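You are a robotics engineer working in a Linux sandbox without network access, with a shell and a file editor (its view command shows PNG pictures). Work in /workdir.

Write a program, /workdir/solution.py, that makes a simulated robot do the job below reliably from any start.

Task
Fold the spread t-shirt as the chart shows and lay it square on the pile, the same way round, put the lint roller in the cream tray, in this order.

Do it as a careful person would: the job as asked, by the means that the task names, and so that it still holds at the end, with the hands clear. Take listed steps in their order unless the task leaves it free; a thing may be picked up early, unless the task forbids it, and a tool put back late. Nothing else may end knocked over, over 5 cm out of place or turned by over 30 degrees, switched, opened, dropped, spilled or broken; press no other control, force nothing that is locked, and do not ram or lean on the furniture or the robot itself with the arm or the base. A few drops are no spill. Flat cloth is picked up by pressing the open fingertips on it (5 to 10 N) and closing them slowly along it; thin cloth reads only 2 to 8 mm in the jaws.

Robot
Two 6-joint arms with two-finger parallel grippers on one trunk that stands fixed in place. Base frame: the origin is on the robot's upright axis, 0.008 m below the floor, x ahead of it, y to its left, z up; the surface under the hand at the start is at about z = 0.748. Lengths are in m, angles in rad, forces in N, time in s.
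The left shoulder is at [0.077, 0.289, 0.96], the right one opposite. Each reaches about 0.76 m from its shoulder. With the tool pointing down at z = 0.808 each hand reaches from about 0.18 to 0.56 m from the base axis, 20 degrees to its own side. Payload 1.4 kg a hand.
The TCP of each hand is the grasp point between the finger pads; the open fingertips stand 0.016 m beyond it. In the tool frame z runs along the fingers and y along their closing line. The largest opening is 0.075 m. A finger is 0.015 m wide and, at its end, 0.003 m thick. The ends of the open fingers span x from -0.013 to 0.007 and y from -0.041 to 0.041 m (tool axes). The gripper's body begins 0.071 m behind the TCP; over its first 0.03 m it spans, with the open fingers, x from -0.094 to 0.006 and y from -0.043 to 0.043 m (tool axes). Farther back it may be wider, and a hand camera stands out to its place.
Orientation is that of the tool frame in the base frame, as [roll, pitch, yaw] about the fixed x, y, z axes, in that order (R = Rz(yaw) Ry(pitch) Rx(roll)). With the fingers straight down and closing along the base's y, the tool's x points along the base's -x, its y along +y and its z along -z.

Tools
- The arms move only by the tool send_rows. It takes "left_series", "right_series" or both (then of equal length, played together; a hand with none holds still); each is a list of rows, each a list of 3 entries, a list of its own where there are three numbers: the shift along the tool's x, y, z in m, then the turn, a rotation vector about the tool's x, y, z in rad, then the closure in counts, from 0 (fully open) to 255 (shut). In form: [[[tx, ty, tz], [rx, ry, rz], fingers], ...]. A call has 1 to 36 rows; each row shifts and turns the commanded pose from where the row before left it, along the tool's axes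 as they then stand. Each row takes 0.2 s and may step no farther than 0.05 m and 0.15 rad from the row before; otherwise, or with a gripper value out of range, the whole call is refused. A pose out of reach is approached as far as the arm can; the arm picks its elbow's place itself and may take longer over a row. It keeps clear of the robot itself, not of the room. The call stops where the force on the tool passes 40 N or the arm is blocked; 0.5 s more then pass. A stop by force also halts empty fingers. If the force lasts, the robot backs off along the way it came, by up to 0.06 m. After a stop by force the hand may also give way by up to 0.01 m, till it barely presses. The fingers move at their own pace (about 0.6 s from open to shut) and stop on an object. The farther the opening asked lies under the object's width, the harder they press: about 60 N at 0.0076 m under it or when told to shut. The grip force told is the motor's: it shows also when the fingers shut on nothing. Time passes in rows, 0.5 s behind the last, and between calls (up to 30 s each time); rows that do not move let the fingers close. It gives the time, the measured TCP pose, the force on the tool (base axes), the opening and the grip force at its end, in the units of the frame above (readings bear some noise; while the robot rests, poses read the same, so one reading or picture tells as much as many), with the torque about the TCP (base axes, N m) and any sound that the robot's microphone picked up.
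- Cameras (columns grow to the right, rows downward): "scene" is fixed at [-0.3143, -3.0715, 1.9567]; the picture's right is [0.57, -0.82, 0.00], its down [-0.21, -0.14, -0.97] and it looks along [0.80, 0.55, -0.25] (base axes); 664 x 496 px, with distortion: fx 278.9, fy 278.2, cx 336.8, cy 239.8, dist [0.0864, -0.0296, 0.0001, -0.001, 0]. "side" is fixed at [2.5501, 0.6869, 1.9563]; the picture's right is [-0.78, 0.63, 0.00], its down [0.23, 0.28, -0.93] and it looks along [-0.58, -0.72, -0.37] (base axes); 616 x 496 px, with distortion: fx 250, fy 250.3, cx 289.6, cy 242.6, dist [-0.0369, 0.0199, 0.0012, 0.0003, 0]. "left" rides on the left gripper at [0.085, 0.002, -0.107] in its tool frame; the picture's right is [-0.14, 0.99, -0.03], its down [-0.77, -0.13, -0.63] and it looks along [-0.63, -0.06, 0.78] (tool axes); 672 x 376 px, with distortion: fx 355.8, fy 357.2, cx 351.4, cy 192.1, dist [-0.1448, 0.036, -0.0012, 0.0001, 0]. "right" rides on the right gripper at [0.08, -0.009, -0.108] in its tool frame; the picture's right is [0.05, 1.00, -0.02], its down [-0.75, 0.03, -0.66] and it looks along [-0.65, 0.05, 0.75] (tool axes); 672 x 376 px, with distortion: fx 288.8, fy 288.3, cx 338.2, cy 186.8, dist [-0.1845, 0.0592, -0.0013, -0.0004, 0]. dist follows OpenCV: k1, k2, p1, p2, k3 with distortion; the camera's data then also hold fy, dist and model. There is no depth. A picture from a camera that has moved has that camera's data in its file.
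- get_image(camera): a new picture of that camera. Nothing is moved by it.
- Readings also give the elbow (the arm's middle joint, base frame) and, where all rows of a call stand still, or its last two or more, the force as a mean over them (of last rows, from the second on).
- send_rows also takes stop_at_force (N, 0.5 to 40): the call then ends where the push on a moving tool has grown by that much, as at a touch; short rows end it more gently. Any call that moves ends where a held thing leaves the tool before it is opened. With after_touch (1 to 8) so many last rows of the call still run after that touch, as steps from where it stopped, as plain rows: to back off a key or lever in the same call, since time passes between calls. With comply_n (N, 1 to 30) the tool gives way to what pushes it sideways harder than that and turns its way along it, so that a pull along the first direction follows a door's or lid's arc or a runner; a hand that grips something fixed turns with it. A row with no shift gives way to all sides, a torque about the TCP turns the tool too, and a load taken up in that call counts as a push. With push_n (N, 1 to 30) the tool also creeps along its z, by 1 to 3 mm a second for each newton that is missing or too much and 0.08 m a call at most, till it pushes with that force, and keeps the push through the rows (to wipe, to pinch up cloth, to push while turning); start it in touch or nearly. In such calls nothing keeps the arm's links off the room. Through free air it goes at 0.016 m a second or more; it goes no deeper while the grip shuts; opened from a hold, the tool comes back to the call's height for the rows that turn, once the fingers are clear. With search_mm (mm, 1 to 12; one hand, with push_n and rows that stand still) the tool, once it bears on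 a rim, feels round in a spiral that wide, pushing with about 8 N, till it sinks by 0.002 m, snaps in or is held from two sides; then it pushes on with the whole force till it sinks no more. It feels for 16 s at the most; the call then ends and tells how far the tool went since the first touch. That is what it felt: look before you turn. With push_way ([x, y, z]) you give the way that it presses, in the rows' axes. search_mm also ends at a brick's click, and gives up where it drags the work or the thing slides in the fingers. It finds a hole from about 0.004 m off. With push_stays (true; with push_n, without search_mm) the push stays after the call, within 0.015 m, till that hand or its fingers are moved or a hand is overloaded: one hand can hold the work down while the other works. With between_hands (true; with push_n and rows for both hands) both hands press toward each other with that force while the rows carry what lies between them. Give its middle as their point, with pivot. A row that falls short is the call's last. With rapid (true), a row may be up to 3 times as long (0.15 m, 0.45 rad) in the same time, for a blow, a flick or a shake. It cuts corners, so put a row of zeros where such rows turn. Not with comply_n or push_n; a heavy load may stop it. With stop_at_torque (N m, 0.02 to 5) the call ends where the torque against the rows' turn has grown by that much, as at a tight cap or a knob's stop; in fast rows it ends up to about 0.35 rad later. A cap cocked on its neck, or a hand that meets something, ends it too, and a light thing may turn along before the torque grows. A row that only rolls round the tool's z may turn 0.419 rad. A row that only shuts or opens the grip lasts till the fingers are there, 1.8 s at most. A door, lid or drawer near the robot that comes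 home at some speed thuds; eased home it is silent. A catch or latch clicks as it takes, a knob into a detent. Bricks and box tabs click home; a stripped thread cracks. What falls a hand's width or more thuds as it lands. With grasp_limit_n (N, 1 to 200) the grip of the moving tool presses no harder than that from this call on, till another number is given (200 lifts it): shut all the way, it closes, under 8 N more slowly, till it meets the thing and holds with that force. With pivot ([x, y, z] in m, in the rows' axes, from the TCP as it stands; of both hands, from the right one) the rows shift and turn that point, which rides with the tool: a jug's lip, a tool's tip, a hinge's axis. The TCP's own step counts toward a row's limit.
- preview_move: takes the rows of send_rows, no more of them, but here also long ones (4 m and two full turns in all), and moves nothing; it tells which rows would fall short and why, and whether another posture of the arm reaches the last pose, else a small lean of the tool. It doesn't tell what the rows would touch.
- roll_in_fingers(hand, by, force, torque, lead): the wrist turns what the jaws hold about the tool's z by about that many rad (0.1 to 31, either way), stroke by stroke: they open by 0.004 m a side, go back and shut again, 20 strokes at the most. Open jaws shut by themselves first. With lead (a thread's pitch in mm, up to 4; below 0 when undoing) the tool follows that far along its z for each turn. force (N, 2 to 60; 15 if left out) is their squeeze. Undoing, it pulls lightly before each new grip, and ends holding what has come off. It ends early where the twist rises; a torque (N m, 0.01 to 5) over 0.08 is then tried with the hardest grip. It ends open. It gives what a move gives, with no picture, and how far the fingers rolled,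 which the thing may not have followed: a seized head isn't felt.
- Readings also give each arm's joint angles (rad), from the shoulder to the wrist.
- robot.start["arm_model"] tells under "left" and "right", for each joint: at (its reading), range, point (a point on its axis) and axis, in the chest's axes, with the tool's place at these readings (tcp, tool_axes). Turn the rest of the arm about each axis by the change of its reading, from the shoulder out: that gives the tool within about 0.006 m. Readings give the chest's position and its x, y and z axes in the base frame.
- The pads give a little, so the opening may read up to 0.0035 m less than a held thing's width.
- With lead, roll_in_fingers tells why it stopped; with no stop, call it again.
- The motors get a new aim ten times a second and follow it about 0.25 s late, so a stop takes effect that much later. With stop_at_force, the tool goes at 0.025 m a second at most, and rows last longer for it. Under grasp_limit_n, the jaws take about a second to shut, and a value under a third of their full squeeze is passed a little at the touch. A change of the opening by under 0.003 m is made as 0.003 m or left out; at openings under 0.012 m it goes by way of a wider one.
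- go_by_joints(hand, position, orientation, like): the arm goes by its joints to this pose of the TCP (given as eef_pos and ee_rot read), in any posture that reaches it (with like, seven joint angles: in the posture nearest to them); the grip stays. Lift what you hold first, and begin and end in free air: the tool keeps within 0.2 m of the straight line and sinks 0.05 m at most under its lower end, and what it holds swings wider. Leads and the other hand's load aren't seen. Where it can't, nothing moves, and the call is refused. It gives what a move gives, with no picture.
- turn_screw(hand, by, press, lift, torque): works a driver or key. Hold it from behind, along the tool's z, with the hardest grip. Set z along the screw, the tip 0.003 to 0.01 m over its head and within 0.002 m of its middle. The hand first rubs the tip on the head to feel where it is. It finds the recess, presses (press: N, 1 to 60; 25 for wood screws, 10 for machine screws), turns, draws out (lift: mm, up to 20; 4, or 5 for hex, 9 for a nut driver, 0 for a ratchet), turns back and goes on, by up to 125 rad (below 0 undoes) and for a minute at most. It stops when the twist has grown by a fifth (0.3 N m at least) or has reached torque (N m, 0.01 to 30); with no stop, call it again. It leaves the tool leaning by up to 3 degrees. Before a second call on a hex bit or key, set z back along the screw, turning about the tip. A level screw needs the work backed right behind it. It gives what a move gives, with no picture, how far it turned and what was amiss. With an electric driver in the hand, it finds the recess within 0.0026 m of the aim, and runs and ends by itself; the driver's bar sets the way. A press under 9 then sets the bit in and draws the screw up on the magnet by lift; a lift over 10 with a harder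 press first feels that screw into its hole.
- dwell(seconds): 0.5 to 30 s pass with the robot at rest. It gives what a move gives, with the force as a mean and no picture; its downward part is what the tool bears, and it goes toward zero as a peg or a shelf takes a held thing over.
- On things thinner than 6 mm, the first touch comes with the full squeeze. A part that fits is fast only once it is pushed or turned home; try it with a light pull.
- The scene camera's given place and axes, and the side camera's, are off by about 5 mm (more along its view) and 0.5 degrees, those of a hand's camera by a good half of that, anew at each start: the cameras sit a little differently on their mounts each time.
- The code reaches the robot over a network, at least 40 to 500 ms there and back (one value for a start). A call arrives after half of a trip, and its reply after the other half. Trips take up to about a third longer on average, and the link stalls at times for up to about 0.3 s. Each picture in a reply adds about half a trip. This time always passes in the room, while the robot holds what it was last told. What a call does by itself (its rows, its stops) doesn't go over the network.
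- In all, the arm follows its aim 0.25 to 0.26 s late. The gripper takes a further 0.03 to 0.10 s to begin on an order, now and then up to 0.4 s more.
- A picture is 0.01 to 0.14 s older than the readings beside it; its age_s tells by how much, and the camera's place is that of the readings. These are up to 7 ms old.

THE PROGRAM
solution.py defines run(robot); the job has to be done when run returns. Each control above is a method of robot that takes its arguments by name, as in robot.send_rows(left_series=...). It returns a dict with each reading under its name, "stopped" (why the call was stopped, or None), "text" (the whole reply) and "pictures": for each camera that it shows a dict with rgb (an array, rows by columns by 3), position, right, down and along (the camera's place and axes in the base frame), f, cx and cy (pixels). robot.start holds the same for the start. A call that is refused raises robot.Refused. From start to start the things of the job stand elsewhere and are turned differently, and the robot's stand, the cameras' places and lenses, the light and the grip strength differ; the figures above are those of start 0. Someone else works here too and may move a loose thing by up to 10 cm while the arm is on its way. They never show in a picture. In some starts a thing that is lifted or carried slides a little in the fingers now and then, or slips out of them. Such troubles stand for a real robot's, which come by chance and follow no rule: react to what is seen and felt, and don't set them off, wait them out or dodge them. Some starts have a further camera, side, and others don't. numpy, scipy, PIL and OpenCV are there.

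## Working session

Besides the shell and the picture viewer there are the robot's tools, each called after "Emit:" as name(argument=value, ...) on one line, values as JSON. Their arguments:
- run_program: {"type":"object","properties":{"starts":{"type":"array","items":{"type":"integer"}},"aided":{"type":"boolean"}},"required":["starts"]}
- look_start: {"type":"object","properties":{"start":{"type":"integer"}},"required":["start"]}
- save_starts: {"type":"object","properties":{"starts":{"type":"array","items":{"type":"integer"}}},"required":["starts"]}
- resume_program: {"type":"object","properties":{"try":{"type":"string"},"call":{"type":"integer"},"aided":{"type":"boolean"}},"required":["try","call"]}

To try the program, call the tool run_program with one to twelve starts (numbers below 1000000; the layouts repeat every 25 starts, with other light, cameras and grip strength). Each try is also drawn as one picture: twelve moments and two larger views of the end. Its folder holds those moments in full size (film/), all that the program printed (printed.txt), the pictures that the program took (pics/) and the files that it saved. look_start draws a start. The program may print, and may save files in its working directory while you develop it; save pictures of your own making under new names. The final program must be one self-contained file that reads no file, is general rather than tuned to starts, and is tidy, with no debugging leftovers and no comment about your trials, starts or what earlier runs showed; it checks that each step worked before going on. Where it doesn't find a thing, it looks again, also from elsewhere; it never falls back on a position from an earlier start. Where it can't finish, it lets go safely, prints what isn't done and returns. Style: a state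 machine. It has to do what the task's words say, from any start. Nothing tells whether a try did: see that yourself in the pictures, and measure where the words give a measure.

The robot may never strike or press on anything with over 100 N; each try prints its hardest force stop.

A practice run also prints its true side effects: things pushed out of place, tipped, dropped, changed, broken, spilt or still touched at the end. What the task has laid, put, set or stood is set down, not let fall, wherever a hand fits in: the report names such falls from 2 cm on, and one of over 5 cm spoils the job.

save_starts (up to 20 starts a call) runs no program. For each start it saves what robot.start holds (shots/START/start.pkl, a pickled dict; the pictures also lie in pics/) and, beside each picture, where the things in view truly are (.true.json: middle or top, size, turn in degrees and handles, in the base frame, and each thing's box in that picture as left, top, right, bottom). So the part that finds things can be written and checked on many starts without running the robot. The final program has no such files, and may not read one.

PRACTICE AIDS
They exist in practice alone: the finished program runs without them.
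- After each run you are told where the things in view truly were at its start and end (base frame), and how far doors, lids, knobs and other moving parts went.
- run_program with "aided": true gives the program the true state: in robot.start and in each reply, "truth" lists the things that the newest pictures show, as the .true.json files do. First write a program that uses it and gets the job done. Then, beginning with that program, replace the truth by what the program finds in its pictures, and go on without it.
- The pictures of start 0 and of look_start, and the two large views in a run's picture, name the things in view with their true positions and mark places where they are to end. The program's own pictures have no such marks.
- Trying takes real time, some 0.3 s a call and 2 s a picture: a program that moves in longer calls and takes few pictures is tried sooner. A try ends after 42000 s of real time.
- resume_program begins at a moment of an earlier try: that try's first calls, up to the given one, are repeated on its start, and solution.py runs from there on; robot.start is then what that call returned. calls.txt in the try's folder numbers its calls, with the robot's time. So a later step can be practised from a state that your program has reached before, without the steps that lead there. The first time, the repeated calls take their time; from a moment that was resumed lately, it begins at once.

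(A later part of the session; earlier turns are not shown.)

View /tmp/a.png

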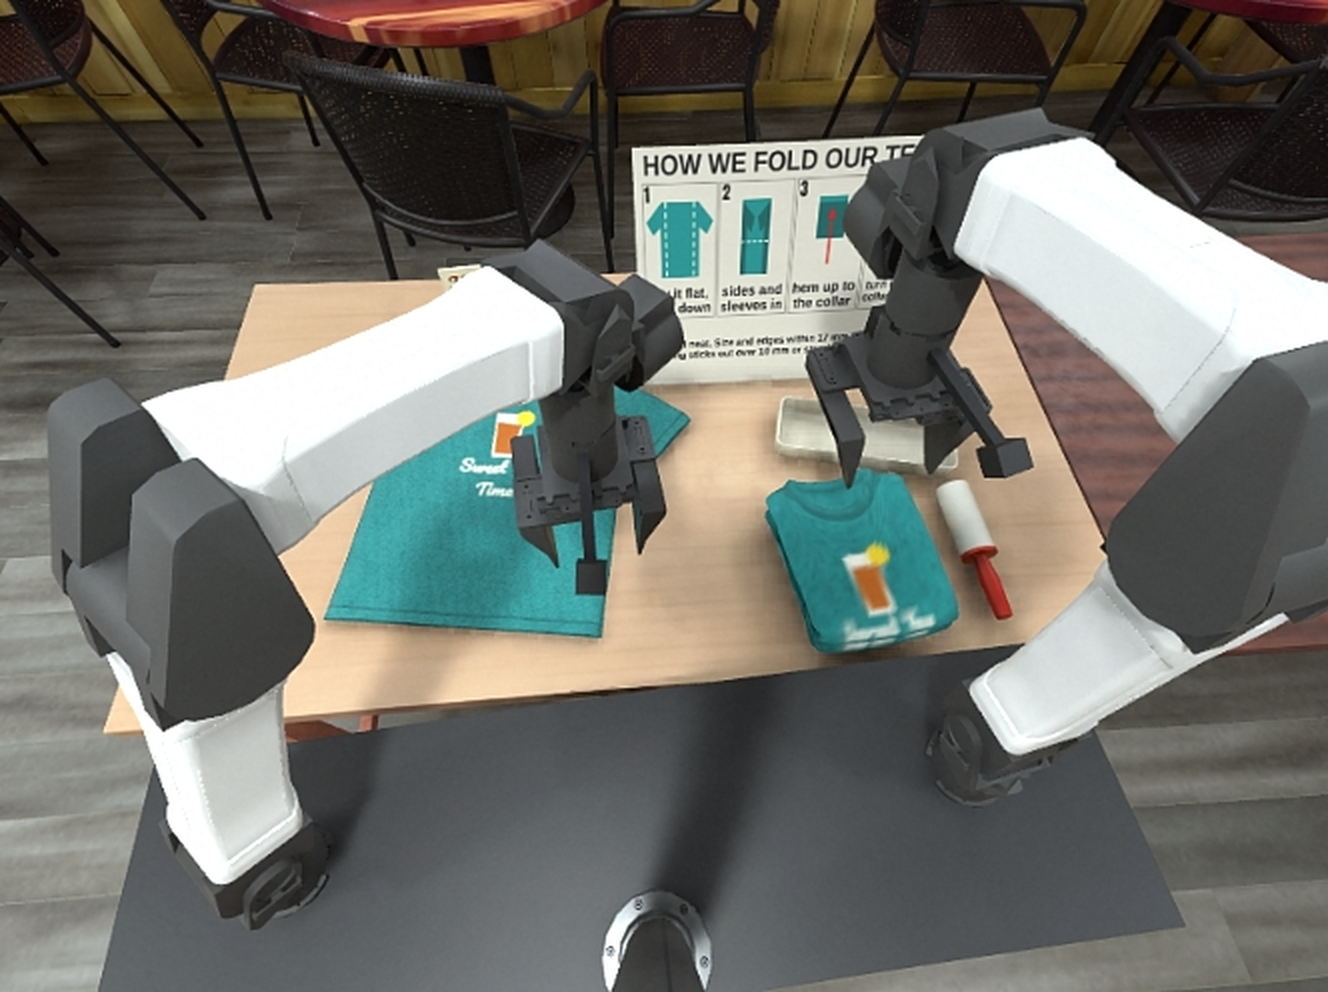

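```bash
mkdir -p /workdir/dev && cd /workdir/dev && cat > kin.py <<'E'
import numpy as np
from scipy.spatial.transform import Rotation as Rot


def unit(v):
    v = np.asarray(v, float)
    return v / max(np.linalg.norm(v), 1e-12)


def rot(v):
    """Rotation matrix of a rotation vector."""
    x, y, z = v
    a = (x * x + y * y + z * z) ** 0.5
    if a < 1e-12:
        return np.eye(3)
    k = np.array([[0, -z, y], [z, 0, -x], [-y, x, 0]]) / a
    return np.eye(3) + np.sin(a) * k + (1 - np.cos(a)) * k @ k


def rotvec(R):
    return Rot.from_matrix(R).as_rotvec()


class Kinematics:
    """One arm's chain, from the model that the robot gives."""
    USED = [0, 1, 3, 4, 5, 6]

    def __init__(self, start, hand):
        m = start["arm_model"][hand]
        axes = np.array(start["chest axes"]).T
        origin = np.array(start["chest position"])
        self.at = np.array(m["at"])[self.USED]
        self.low, self.high = np.array(m["range"])[self.USED].T
        self.points = np.array(m["point"])[self.USED] @ axes.T + origin
        self.axes = np.array([unit(a) for a in np.array(m["axis"])[self.USED] @ axes.T])
        self.tcp = axes @ np.array(m["tcp"]) + origin
        self.tool = Rot.from_matrix(axes @ np.array(m["tool_axes"]).T).as_matrix()
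        self.base = self.points[0, :2]

    def chain(self, q):
        """TCP place, tool axes, and every joint's point and axis."""
        R, t = np.eye(3), np.zeros(3)
        points, axes = [], []
        for point, axis, angle in zip(self.points, self.axes, q - self.at):
            points.append(R @ point + t)
            axes.append(R @ axis)
            turn = rot(axis * angle)
            t = t + R @ (point - turn @ point)
            R = R @ turn
        return R @ self.tcp + t, R @ self.tool, np.array(points), np.array(axes)

    def solve(self, p, R, q=None, margin=0.03):
        """Joint angles for a pose, and by how much they miss it (m)."""
        q = np.array(self.at if q is None else q, float)
        for _ in range(60):
            at, axes_at, points, axes = self.chain(q)
            miss = np.r_[p - at, 0.2 * rotvec(R @ axes_at.T)]
            if np.linalg.norm(miss) < 1e-4:
                break
            J = np.vstack([np.cross(axes, at - points).T, 0.2 * axes.T])
            step = np.linalg.solve(J.T @ J + 1e-4 * np.eye(6), J.T @ miss)
            step *= min(1.0, 0.35 / np.abs(step).max())
            new = np.clip(q + step, self.low + margin, self.high - margin)
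            if np.abs(new - q).max() < 1e-5:
                break
            q = new
        return q, np.linalg.norm(miss)
E
cat > t1.py <<'E'
from kin import *
import pickle
s=pickle.load(open('../shots/0/start.pkl','rb'))
k=Kinematics(s,'left')
D=np.diag([-1.,1,-1])
print(k.chain(k.at)[:2], Rot.from_euler('xyz',s['left_ee_rot']).as_matrix())
for z in (0.76,0.86,0.96,1.06,1.16):
  for roll in (0,90):
    out=[]
    for tilt in (-40,-20,0,15,30,45,60,75,90):
        R=rot([0,-np.radians(tilt),0])@D@rot([0,0,np.radians(roll)])
        ok=[];q=None
        for r in np.arange(0.0,0.8,0.01):
            q,m=k.solve(np.array([0.06+r,0.3,z]),R)
            if m<1e-3: ok.append(r)
        out.append(f'{tilt}:{min(ok):.2f}-{max(ok):.2f}' if ok else f'{tilt}:none')
    print(z,roll,' '.join(out))
E
python3 t1.py
```

```text
(array([0.31376643, 0.1119942 , 0.9597    ]), array([[-0.99999376,  0.00149646, -0.00320129],
       [ 0.00150351,  0.99999645, -0.00219806],
       [ 0.00319799, -0.00220286, -0.99999246]])) [[-0.99999423  0.00158787 -0.00300252]
 [ 0.00159265  0.99999747 -0.00158787]
 [ 0.003      -0.00159265 -0.99999423]]
0.76 0 -40:0.00-0.30 -20:0.00-0.40 0:0.06-0.49 15:0.13-0.55 30:0.19-0.61 45:0.26-0.67 60:0.32-0.72 75:0.47-0.74 90:0.59-0.75
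0.76 90 -40:0.00-0.32 -20:0.02-0.43 0:0.10-0.53 15:0.16-0.59 30:0.00-0.65 45:0.00-0.70 60:0.00-0.73 75:0.00-0.74 90:0.00-0.73
0.86 0 -40:0.00-0.24 -20:0.00-0.35 0:0.00-0.47 15:0.01-0.53 30:0.07-0.60 45:0.14-0.66 60:0.28-0.72 75:0.34-0.75 90:0.53-0.77
0.86 90 -40:0.00-0.24 -20:0.00-0.38 0:0.00-0.51 15:0.00-0.58 30:0.00-0.64 45:0.00-0.70 60:0.00-0.74 75:0.00-0.76 90:0.00-0.76
0.96 0 -40:none -20:0.08-0.21 0:0.05-0.40 15:0.05-0.49 30:0.04-0.56 45:0.07-0.63 60:0.16-0.69 75:0.22-0.74 90:0.35-0.77
0.96 90 -40:none -20:none 0:0.08-0.44 15:0.08-0.54 30:0.10-0.61 45:0.12-0.67 60:0.14-0.72 75:0.16-0.76 90:0.10-0.77
1.06 0 -40:none -20:none 0:none 15:0.15-0.38 30:0.10-0.50 45:0.06-0.57 60:0.08-0.65 75:0.15-0.71 90:0.22-0.75
1.06 90 -40:none -20:none 0:none 15:0.17-0.44 30:0.13-0.55 45:0.14-0.62 60:0.16-0.69 75:0.17-0.74 90:0.22-0.76
1.16 0 -40:none -20:none 0:none 15:none 30:none 45:0.13-0.48 60:0.06-0.57 75:0.05-0.65 90:0.13-0.71
1.16 90 -40:none -20:none 0:none 15:none 30:0.24-0.42 45:0.17-0.54 60:0.17-0.63 75:0.10-0.69 90:0.17-0.73
```

```bash
cd /workdir/dev && cat > e1.py <<'E'

import pickle, time
DOWN = np.diag([-1., 1, -1])
def tool(heading, tilt, roll=0):
    return rot([0,0,np.radians(heading)]) @ rot([0,-np.radians(tilt),0]) @ DOWN @ rot([0,0,np.radians(roll)])
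def run(robot):
    log=[('start',robot.start)]
    cmd={h:(np.array(robot.start[h+'_eef_pos']),Rot.from_euler('xyz',robot.start[h+'_ee_rot']).as_matrix()) for h in('left','right')}
    def show(r):
        for h in cmd:
            p,R=cmd[h]
            print('  ',h,'t',r['t'],'dp mm',np.round(1000*(np.array(r[h+'_eef_pos'])-p),1),'dr deg',np.round(np.degrees(rotvec(Rot.from_euler('xyz',r[h+'_ee_rot']).as_matrix()@R.T)),1),'F',r[h+'_contact_force'],'open',r[h+'_opening'])
    def move(g=0,n=None,kw={},**tg):
        if n is None:
            n=max(int(np.ceil(max(np.linalg.norm(p-cmd[h][0])/0.04,np.linalg.norm(rotvec(cmd[h][1].T@R))/0.14,1))) for h,(p,R) in tg.items())
        a={}
        for h,(p,R) in tg.items():
            p0,R0=cmd[h]; w=rotvec(R0.T@R)/n; rows=[]
            for i in range(n):
                rows.append([(R0.T@(np.array(p)-p0)/n).tolist(),w.tolist(),g]); R0=R0@rot(w)
            a[h+'_series']=rows; cmd[h]=(np.array(p),R)
        t=time.time(); r=robot.send_rows(**a,**kw); print('move',n,'real',round(time.time()-t,1),r['stopped'],list(r.get('pictures',{}))); show(r)
        log.append(('move',r)); return r
    def pic(c):
        t=time.time(); r=robot.get_image(camera=c); print('pic',c,round(time.time()-t,1),list(r)); log.append(('pic',r)); return r
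    A=np.array
    r=move(left=(A([0.35,0.25,1.1]),tool(0,35)),right=(A([0.35,-0.28,1.1]),tool(0,50)))
    print(r['text'])
    r=pic('left');print(r['text']);pic('right')
    move(left=(A([0.35,0.25,1.02]),tool(0,10)),right=(A([0.4,-0.28,1.0]),tool(0,55)))
    pic('left');pic('right')
    move(left=(A([0.55,0.2,0.98]),tool(-10,20)),right=(A([0.35,-0.28,1.02]),tool(0,10)))
    pic('left');pic('right')
    move(left=(A([0.62,0.18,0.85]),tool(-10,25)),right=(A([0.35,-0.28,1.02]),tool(0,10)))
    pic('left')
    move(left=(A([0.40,0.2,0.80]),tool(0,0)),right=(A([0.35,-0.28,1.02]),tool(0,10)))
    pic('left')
    r=move(left=(A([0.40,0.2,0.745]),tool(0,0)),n=10,kw=dict(stop_at_force=6))
    print(r['text'])
    pic('left')
    r=robot.send_rows(left_series=[[[0,0,0],[0,0,0],int(g)] for g in [0,0,0,0]+list(np.linspace(0,255,10))+[255,255]],push_n=7); print(r['text']); log.append(('move',r))
    pic('left')
    r=robot.send_rows(left_series=[[[0,0,-0.02],[0,0,0],255]]*7); print(r['text']); log.append(('move',r))
    pic('left');pic('right');pic('scene')
    pickle.dump(log,open('log.pkl','wb'))
E
cat kin.py e1.py > ../solution.py
```

```text
(no output)
```

Emit:
run_program(starts=[1], aided=true)

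```text
start 1: the program ran to its end; ended at 20 s after 21 calls; force stops 0; side effects: shop tee is still touched; picture: runs/003_start1/film.png
truly, at the start (base frame, m): teal t-shirt middle [0.557, 0.176, 0.748], its own corners (two of the hem, then the upper outer ends) [[0.33, 0.348, 0.747], [0.322, 0.015, 0.748], [0.666, -0.078, 0.748], [0.673, 0.425, 0.747]], the middle of its top edge [0.76, 0.172, 0.747], 100% lying open; lint roller middle [0.457, -0.43, 0.764], turned -65.0 degrees; tee tray top [0.639, -0.344, 0.75], turned -94.0 degrees; folded teal t-shirt middle [0.457, -0.232, 0.795]; folded teal t-shirt middle [0.451, -0.231, 0.775]; folded teal t-shirt middle [0.457, -0.237, 0.755]; cream tray middle [0.639, -0.344, 0.76], turned -94.0 degrees
truly, at the end (base frame, m): teal t-shirt middle [0.52, 0.184, 0.776], its own corners (two of the hem, then the upper outer ends) [[0.318, 0.221, 0.76], [0.317, 0.177, 0.747], [0.602, -0.052, 0.748], [0.596, 0.412, 0.747]], the middle of its top edge [0.719, 0.18, 0.748], 67% lying open; lint roller middle [0.457, -0.43, 0.764], turned -65.0 degrees; tee tray top [0.639, -0.344, 0.75], turned -94.0 degrees; folded teal t-shirt middle [0.457, -0.232, 0.795]; folded teal t-shirt middle [0.451, -0.231, 0.775]; folded teal t-shirt middle [0.457, -0.237, 0.755]; cream tray middle [0.639, -0.344, 0.76], turned -94.0 degrees

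right_finger_force: 0.1
right_joint angles: [0.066, 0.084, 0.0, 1.559, 1.319, 1.585, 0.061]
right_elbow: [0.1022, -0.2969, 1.2231]
left joints allow a turn about the tool's z of: [2.443, -1.745]
chest position: [0.0001, -0.0001, 0.96]
chest axes: [[1.0, 0.0, 0.0], [0.0, 1.0, 0.0], [0.0, 0.0, 1.0]]
head pan, tilt: [-0.19, 0.927]
stopped in row 9 (left hand): the force on the tool changed by as much as was asked; the commanded pose now lies on the row's line, as far along as the tool got
pic left 1.8 ['stopped', 'text', 'taken', 'truth', 'pictures']
t: 17.5
left_eef_pos: [0.4044, 0.1981, 0.7636]
left_ee_rot: [-3.13, 0.009, 3.138]
left_contact_force: [0.0, -0.1, 9.1]
left_mean force: [-0.35, 0.26, 7.14]
left_torque: [0.06, 0.03, 0.0]
left_opening: 0.0043
left_finger_force: 59.1
left_joint angles: [0.253, 0.735, 0.0, 1.721, 0.674, 1.56, 0.248]
left_elbow: [0.2512, 0.251, 1.156]
right_eef_pos: [0.3498, -0.2804, 1.0209]
right_ee_rot: [-3.138, 0.18, -3.138]
right_contact_force: [-0.7, -0.4, -0.2]
right_mean force: [-0.02, 0.23, 0.07]
right_torque: [0.03, 0.04, 0.0]
right_opening: 0.0751
right_finger_force: 0.1
right_joint angles: [0.066, 0.084, 0.0, 1.559, 1.319, 1.585, 0.061]
right_elbow: [0.1022, -0.2969, 1.2231]
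left joints allow a turn about the tool's z of: [2.443, -1.745]
chest position: [-0.0, -0.0002, 0.96]
chest axes: [[1.0, 0.0, 0.0001], [0.0, 1.0, 0.0001], [-0.0001, -0.0001, 1.0]]
head pan, tilt: [-0.19, 0.927]
pic left 2.1 ['stopped', 'text', 'taken', 'truth', 'pictures']
t: 19.7
left_eef_pos: [0.3994, 0.2002, 0.883]
left_ee_rot: [-3.137, -0.009, 3.136]
left_contact_force: [1.2, -0.3, -0.1]
left_torque: [-0.02, -0.03, -0.04]
left_opening: 0.0043
left_finger_force: 59.2
left_joint angles: [0.253, 0.534, 0.0, 1.536, 1.08, 1.564, 0.248]
left_elbow: [0.2091, 0.261, 1.1871]
right_eef_pos: [0.3498, -0.2804, 1.0209]
right_ee_rot: [-3.138, 0.18, -3.138]
right_contact_force: [0.7, -0.2, 0.0]
right_torque: [0.01, -0.02, -0.01]
right_opening: 0.0751
right_finger_force: 0.2
right_joint angles: [0.066, 0.084, 0.0, 1.559, 1.319, 1.585, 0.061]
right_elbow: [0.1022, -0.2969, 1.2231]
left joints allow a turn about the tool's z of: [2.443, -1.745]
chest position: [0.0001, -0.0001, 0.96]
chest axes: [[1.0, 0.0, 0.0], [0.0, 1.0, 0.0], [0.0, 0.0, 1.0]]
head pan, tilt: [-0.19, 0.927]
pic left 1.8 ['stopped', 'text', 'taken', 'truth', 'pictures']
pic right 2.0 ['stopped', 'text', 'taken', 'truth', 'pictures']
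pic scene 2.2 ['stopped', 'text', 'taken', 'truth', 'pictures']
```

```bash
cd /workdir; ls -R runs/003_start1 | head -80; cat runs/003_start1/calls.txt; grep -v -E '^(left_|right_|chest|head)' runs/003_start1/printed.txt
```

```text
runs/003_start1:
calls.txt
film
film.png
log.pkl
pics
printed.txt
solution.py

runs/003_start1/film:
00_0s.png
01_0s.png
02_6s.png
03_6s.png
04_13s.png
05_13s.png
06_20s.png
07_20s.png
08_20s.png
09_20s.png
10_20s.png
11_20s.png

runs/003_start1/pics:
000_left.json
000_left.png
000_right.json
000_right.png
000_scene.json
000_scene.png
000_side.json
000_side.png
002_left.json
002_left.png
003_right.json
003_right.png
005_left.json
005_left.png
006_right.json
006_right.png
009_left.json
009_left.png
010_right.json
010_right.png
012_left.json
012_left.png
014_left.json
014_left.png
017_left.json
017_left.png
019_left.json
019_left.png
022_left.json
022_left.png
023_right.json
023_right.png
024_scene.json
024_scene.png
1 2.0 s send_rows
2 2.1 s get_image
3 2.3 s get_image
4 3.8 s send_rows
5 4.0 s get_image
6 4.2 s get_image
7 6.1 s send_rows
8 6.2 s get_image
9 6.4 s get_image
10 8.1 s send_rows
11 8.2 s get_image
12 10.1 s send_rows
13 10.2 s get_image
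14 13.0 s send_rows
15 13.2 s get_image
16 17.5 s send_rows
17 17.6 s get_image
18 19.7 s send_rows
19 19.9 s get_image
20 20.1 s get_image
21 20.3 s get_image
move 7 real 1.2 None []
   left t 2.0 dp mm [-1.1 -0.5  1. ] dr deg [0.2 0.1 0.2] F [0.9, -1.0, 2.8] open 0.0751
   right t 2.0 dp mm [ 0.5 -0.3  0.7] dr deg [-0.1  0.3  0.3] F [-0.3, 0.5, -0.8] open 0.0751
t: 2.0
left joints allow a turn about the tool's z of: [2.269, -1.92]
right joints allow a turn about the tool's z of: [2.094, -2.269]
pic left 0.9 ['stopped', 'text', 'taken', 'truth', 'pictures']
taken
pic right 0.9 ['stopped', 'text', 'taken', 'truth', 'pictures']
move 4 real 0.8 None []
   left t 3.8 dp mm [-1.2 -0.5 -0.3] dr deg [ 0.1 -0.   0.1] F [-0.8, 0.6, -1.2] open 0.0751
   right t 3.8 dp mm [0.3 1.1 1.1] dr deg [ 0.2 -0.2  0.1] F [0.7, -1.1, 2.1] open 0.0751
pic left 0.7 ['stopped', 'text', 'taken', 'truth', 'pictures']
pic right 0.7 ['stopped', 'text', 'taken', 'truth', 'pictures']
move 6 real 1.1 None []
   left t 6.1 dp mm [-1.8  3.9  0.6] dr deg [0.1 0.7 0.6] F [-0.7, -0.1, 0.3] open 0.0751
   right t 6.1 dp mm [-0.4 -0.5  0.4] dr deg [-0.1 -0.3  0.1] F [-4.7, 1.0, -2.9] open 0.0751
pic left 0.9 ['stopped', 'text', 'taken', 'truth', 'pictures']
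pic right 0.7 ['stopped', 'text', 'taken', 'truth', 'pictures']
move 4 real 0.8 None []
   left t 8.1 dp mm [-1.2  2.3  1. ] dr deg [-0.1  0.6  0.1] F [-8.5, 2.0, -0.6] open 0.0751
   right t 8.1 dp mm [-0.2 -0.6  0.8] dr deg [-0.1 -0.3  0.1] F [-1.5, 0.7, -0.9] open 0.0751
pic left 0.6 ['stopped', 'text', 'taken', 'truth', 'pictures']
move 6 real 1.0 None []
   left t 10.1 dp mm [ 0.2  2.  -2.4] dr deg [ 0.2  0.4 -0. ] F [-2.0, 0.4, -0.3] open 0.0751
   right t 10.1 dp mm [-0.2 -0.5  0.8] dr deg [-0.1 -0.3  0.1] F [-1.9, 0.2, -1.2] open 0.0751
pic left 0.6 ['stopped', 'text', 'taken', 'truth', 'pictures']
move 10 real 7.0 stopped in row 9 (left hand): the force on the tool changed by as much as was asked; the commanded pose now lies on the row's line, as far along as the tool got []
   left t 13.0 dp mm [ 1.8  1.7 21.1] dr deg [ 0.1 -0.  -0. ] F [-0.2, 0.9, 0.6] open 0.0751
   right t 13.0 dp mm [-0.2 -0.4  0.9] dr deg [-0.2 -0.3  0.2] F [0.4, 0.5, -0.8] open 0.0751
t: 13.0
left joints allow a turn about the tool's z of: [2.443, -1.745]
stopped in row 9 (left hand): the force on the tool changed by as much as was asked; the commanded pose now lies on the row's line, as far along as the tool got
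pic left 1.8 ['stopped', 'text', 'taken', 'truth', 'pictures']
t: 17.5
left joints allow a turn about the tool's z of: [2.443, -1.745]
pic left 2.1 ['stopped', 'text', 'taken', 'truth', 'pictures']
t: 19.7
left joints allow a turn about the tool's z of: [2.443, -1.745]
pic left 1.8 ['stopped', 'text', 'taken', 'truth', 'pictures']
pic right 2.0 ['stopped', 'text', 'taken', 'truth', 'pictures']
pic scene 2.2 ['stopped', 'text', 'taken', 'truth', 'pictures']
```

View /workdir/runs/003_start1/film.png

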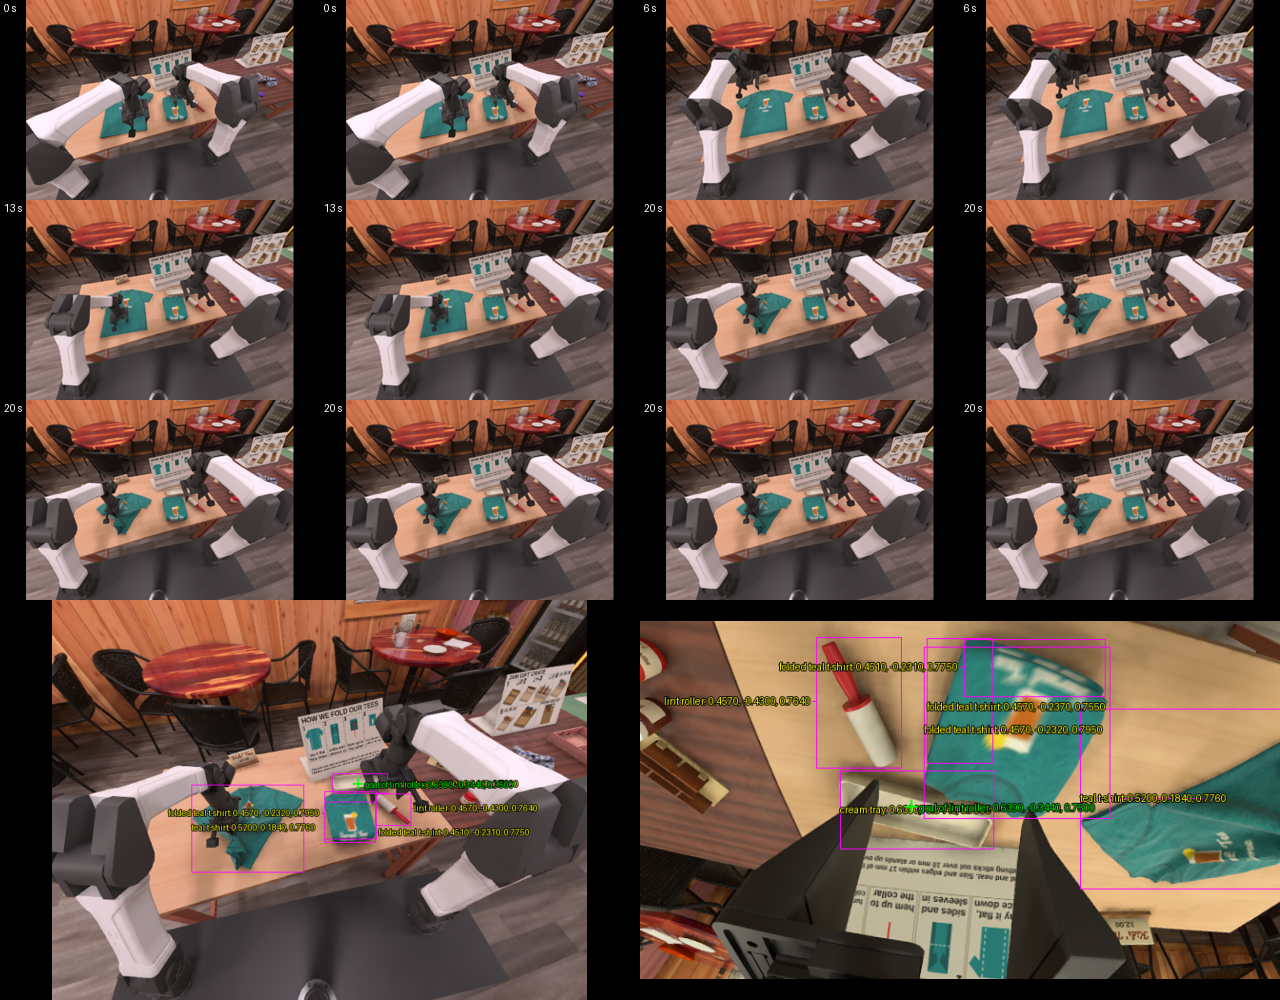

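```bash
cd /workdir; cat > dev/mont.py <<'E'
import sys,glob,os
from PIL import Image,ImageDraw
def mont(files,cols=2,scale=1.0,out='/tmp/a.png'):
    ims=[]
    for f in files:
        im=Image.open(f).convert('RGB')
        b=os.path.basename(f)
        if b.endswith(('_left.png','_right.png')) and '/pics/' in f: im=im.rotate(180)
        im=im.resize((int(im.width*scale),int(im.height*scale)),Image.LANCZOS)
        d=ImageDraw.Draw(im); d.rectangle((0,0,6*len(b),11),fill='black'); d.text((1,0),b[:-4],fill='yellow'); ims.append(im)
    w=max(i.width for i in ims);h=max(i.height for i in ims)
    M=Image.new('RGB',(w*cols,h*((len(ims)+cols-1)//cols)))
    for k,i in enumerate(ims): M.paste(i,(k%cols*w,k//cols*h))
    M.save(out)
if __name__=='__main__':
    mont(sys.argv[3:],int(sys.argv[1]),float(sys.argv[2]))
E
cd runs/003_start1/pics; python3 ../../../dev/mont.py 2 1 $PWD/{002_left,003_right,005_left,006_right,009_left,012_left,014_left,017_left,019_left,022_left}.png
```

```text
(no output)
```

View /tmp/a.png

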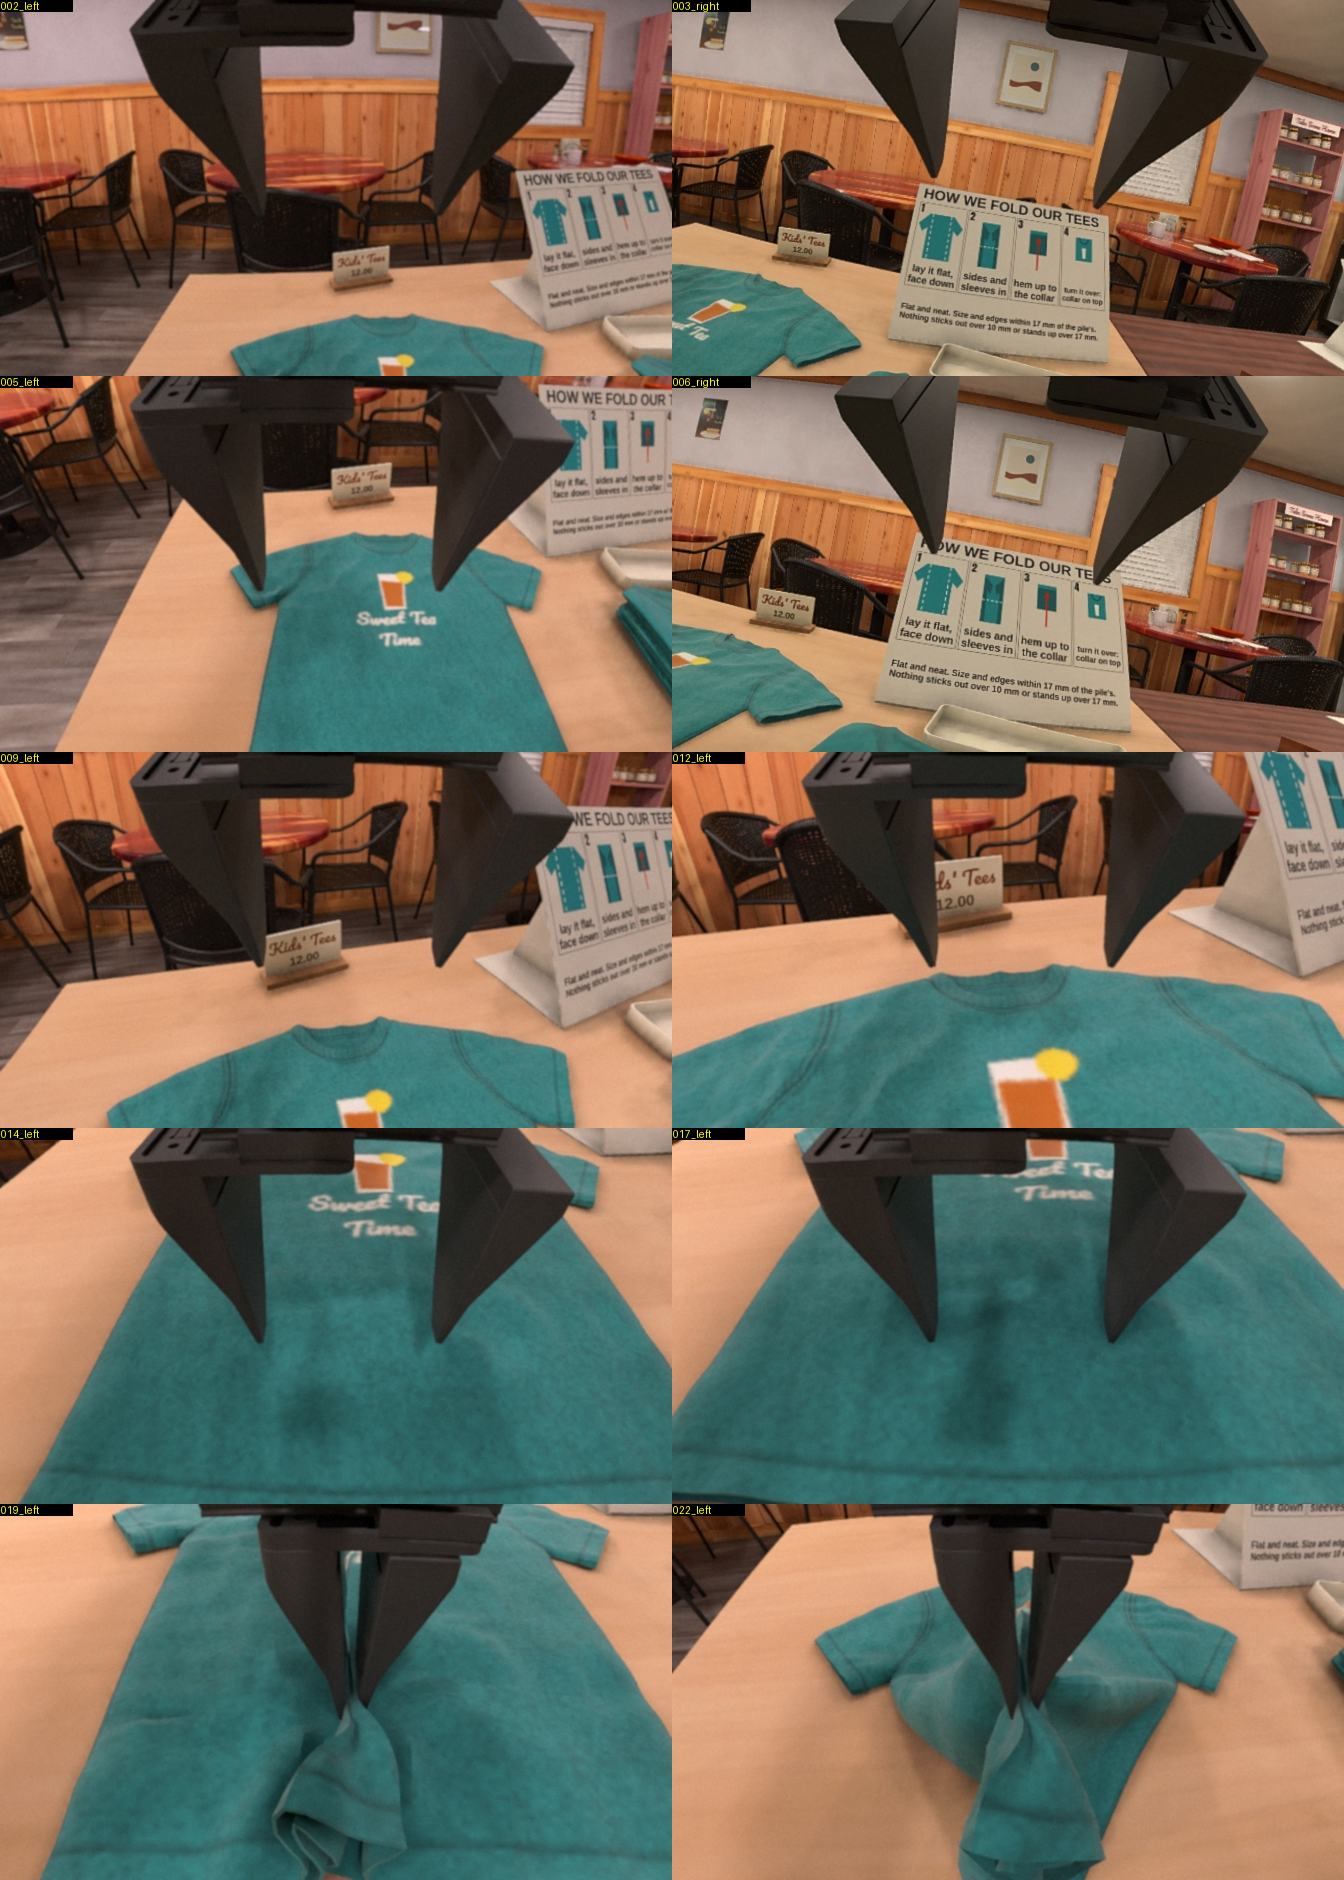

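```bash
cd /workdir/dev && cat > e2.py <<'E'

import pickle, time
DOWN = np.diag([-1., 1, -1])
def tool(heading, tilt, roll=0):
    return rot([0,0,np.radians(heading)]) @ rot([0,-np.radians(tilt),0]) @ DOWN @ rot([0,0,np.radians(roll)])
def run(robot):
    log=[('start',robot.start)]
    K={h:Kinematics(robot.start,h) for h in('left','right')}
    cmd={h:(np.array(robot.start[h+'_eef_pos']),Rot.from_euler('xyz',robot.start[h+'_ee_rot']).as_matrix()) for h in('left','right')}
    def move(g=0,n=None,kw={},**tg):
        if n is None:
            n=max(int(np.ceil(max(np.linalg.norm(p-cmd[h][0])/0.03,np.linalg.norm(rotvec(cmd[h][1].T@R))/0.12,1))) for h,(p,R) in tg.items())
        a={}
        for h,(p,R) in tg.items():
            p0,R0=cmd[h]; w=rotvec(R0.T@R)/n; rows=[]
            for i in range(n):
                rows.append([(R0.T@(np.array(p)-p0)/n).tolist(),w.tolist(),g]); R0=R0@rot(w)
            if not kw: rows+=[[[0,0,0],[0,0,0],g]]*2
            a[h+'_series']=rows; cmd[h]=(np.array(p),R)
        r=robot.send_rows(**a,**kw)
        for h,(p,R) in tg.items():
            print(h,np.round(p,3),'dp mm',np.round(1000*(np.array(r[h+'_eef_pos'])-p),1),'dr deg',np.round(np.degrees(rotvec(Rot.from_euler('xyz',r[h+'_ee_rot']).as_matrix()@R.T)),1),'F',r[h+'_contact_force'],r['stopped'])
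        log.append(('move',r)); return r
    def pic(c):
        r=robot.get_image(camera=c); log.append(('pic',r)); return r
    A=np.array
    rng=np.random.default_rng(1)
    park={'left':(A([0.25,0.55,0.98]),tool(30,0)),'right':(A([0.25,-0.55,0.98]),tool(-30,0))}
    for h,o in(('left','right'),('right','left')):
        move(**{o:park[o]})
        n=0
        while n<22:
            target=A([rng.uniform(0.4,0.65),rng.uniform(-0.1,0.3),0.75])
            p=A([rng.uniform(0.22,0.55),rng.uniform(-0.1,0.5) if h=='left' else rng.uniform(-0.3,0.2),rng.uniform(0.88,1.04)])
            d=target-p
            hd=np.degrees(np.arctan2(d[1],d[0]+0.05))
            if abs(hd)>100: continue
            R=tool(hd,rng.uniform(-25,15),0)@rot([rng.uniform(-.4,.4),0,0])
            q,m=K[h].solve(p,R,margin=0.1)
            if m>1e-3: continue
            move(**{h:(p,R)}); pic(h); n+=1
    pickle.dump(log,open('log.pkl','wb'))
E
cat kin.py e2.py > ../solution.py
python3 mont.py 4 0.45 /workdir/shots/{12,13,14,15,16,17,18,19,20,21,22,23,24}/pics/000_{left,right}.png
```

```text
(no output)
```

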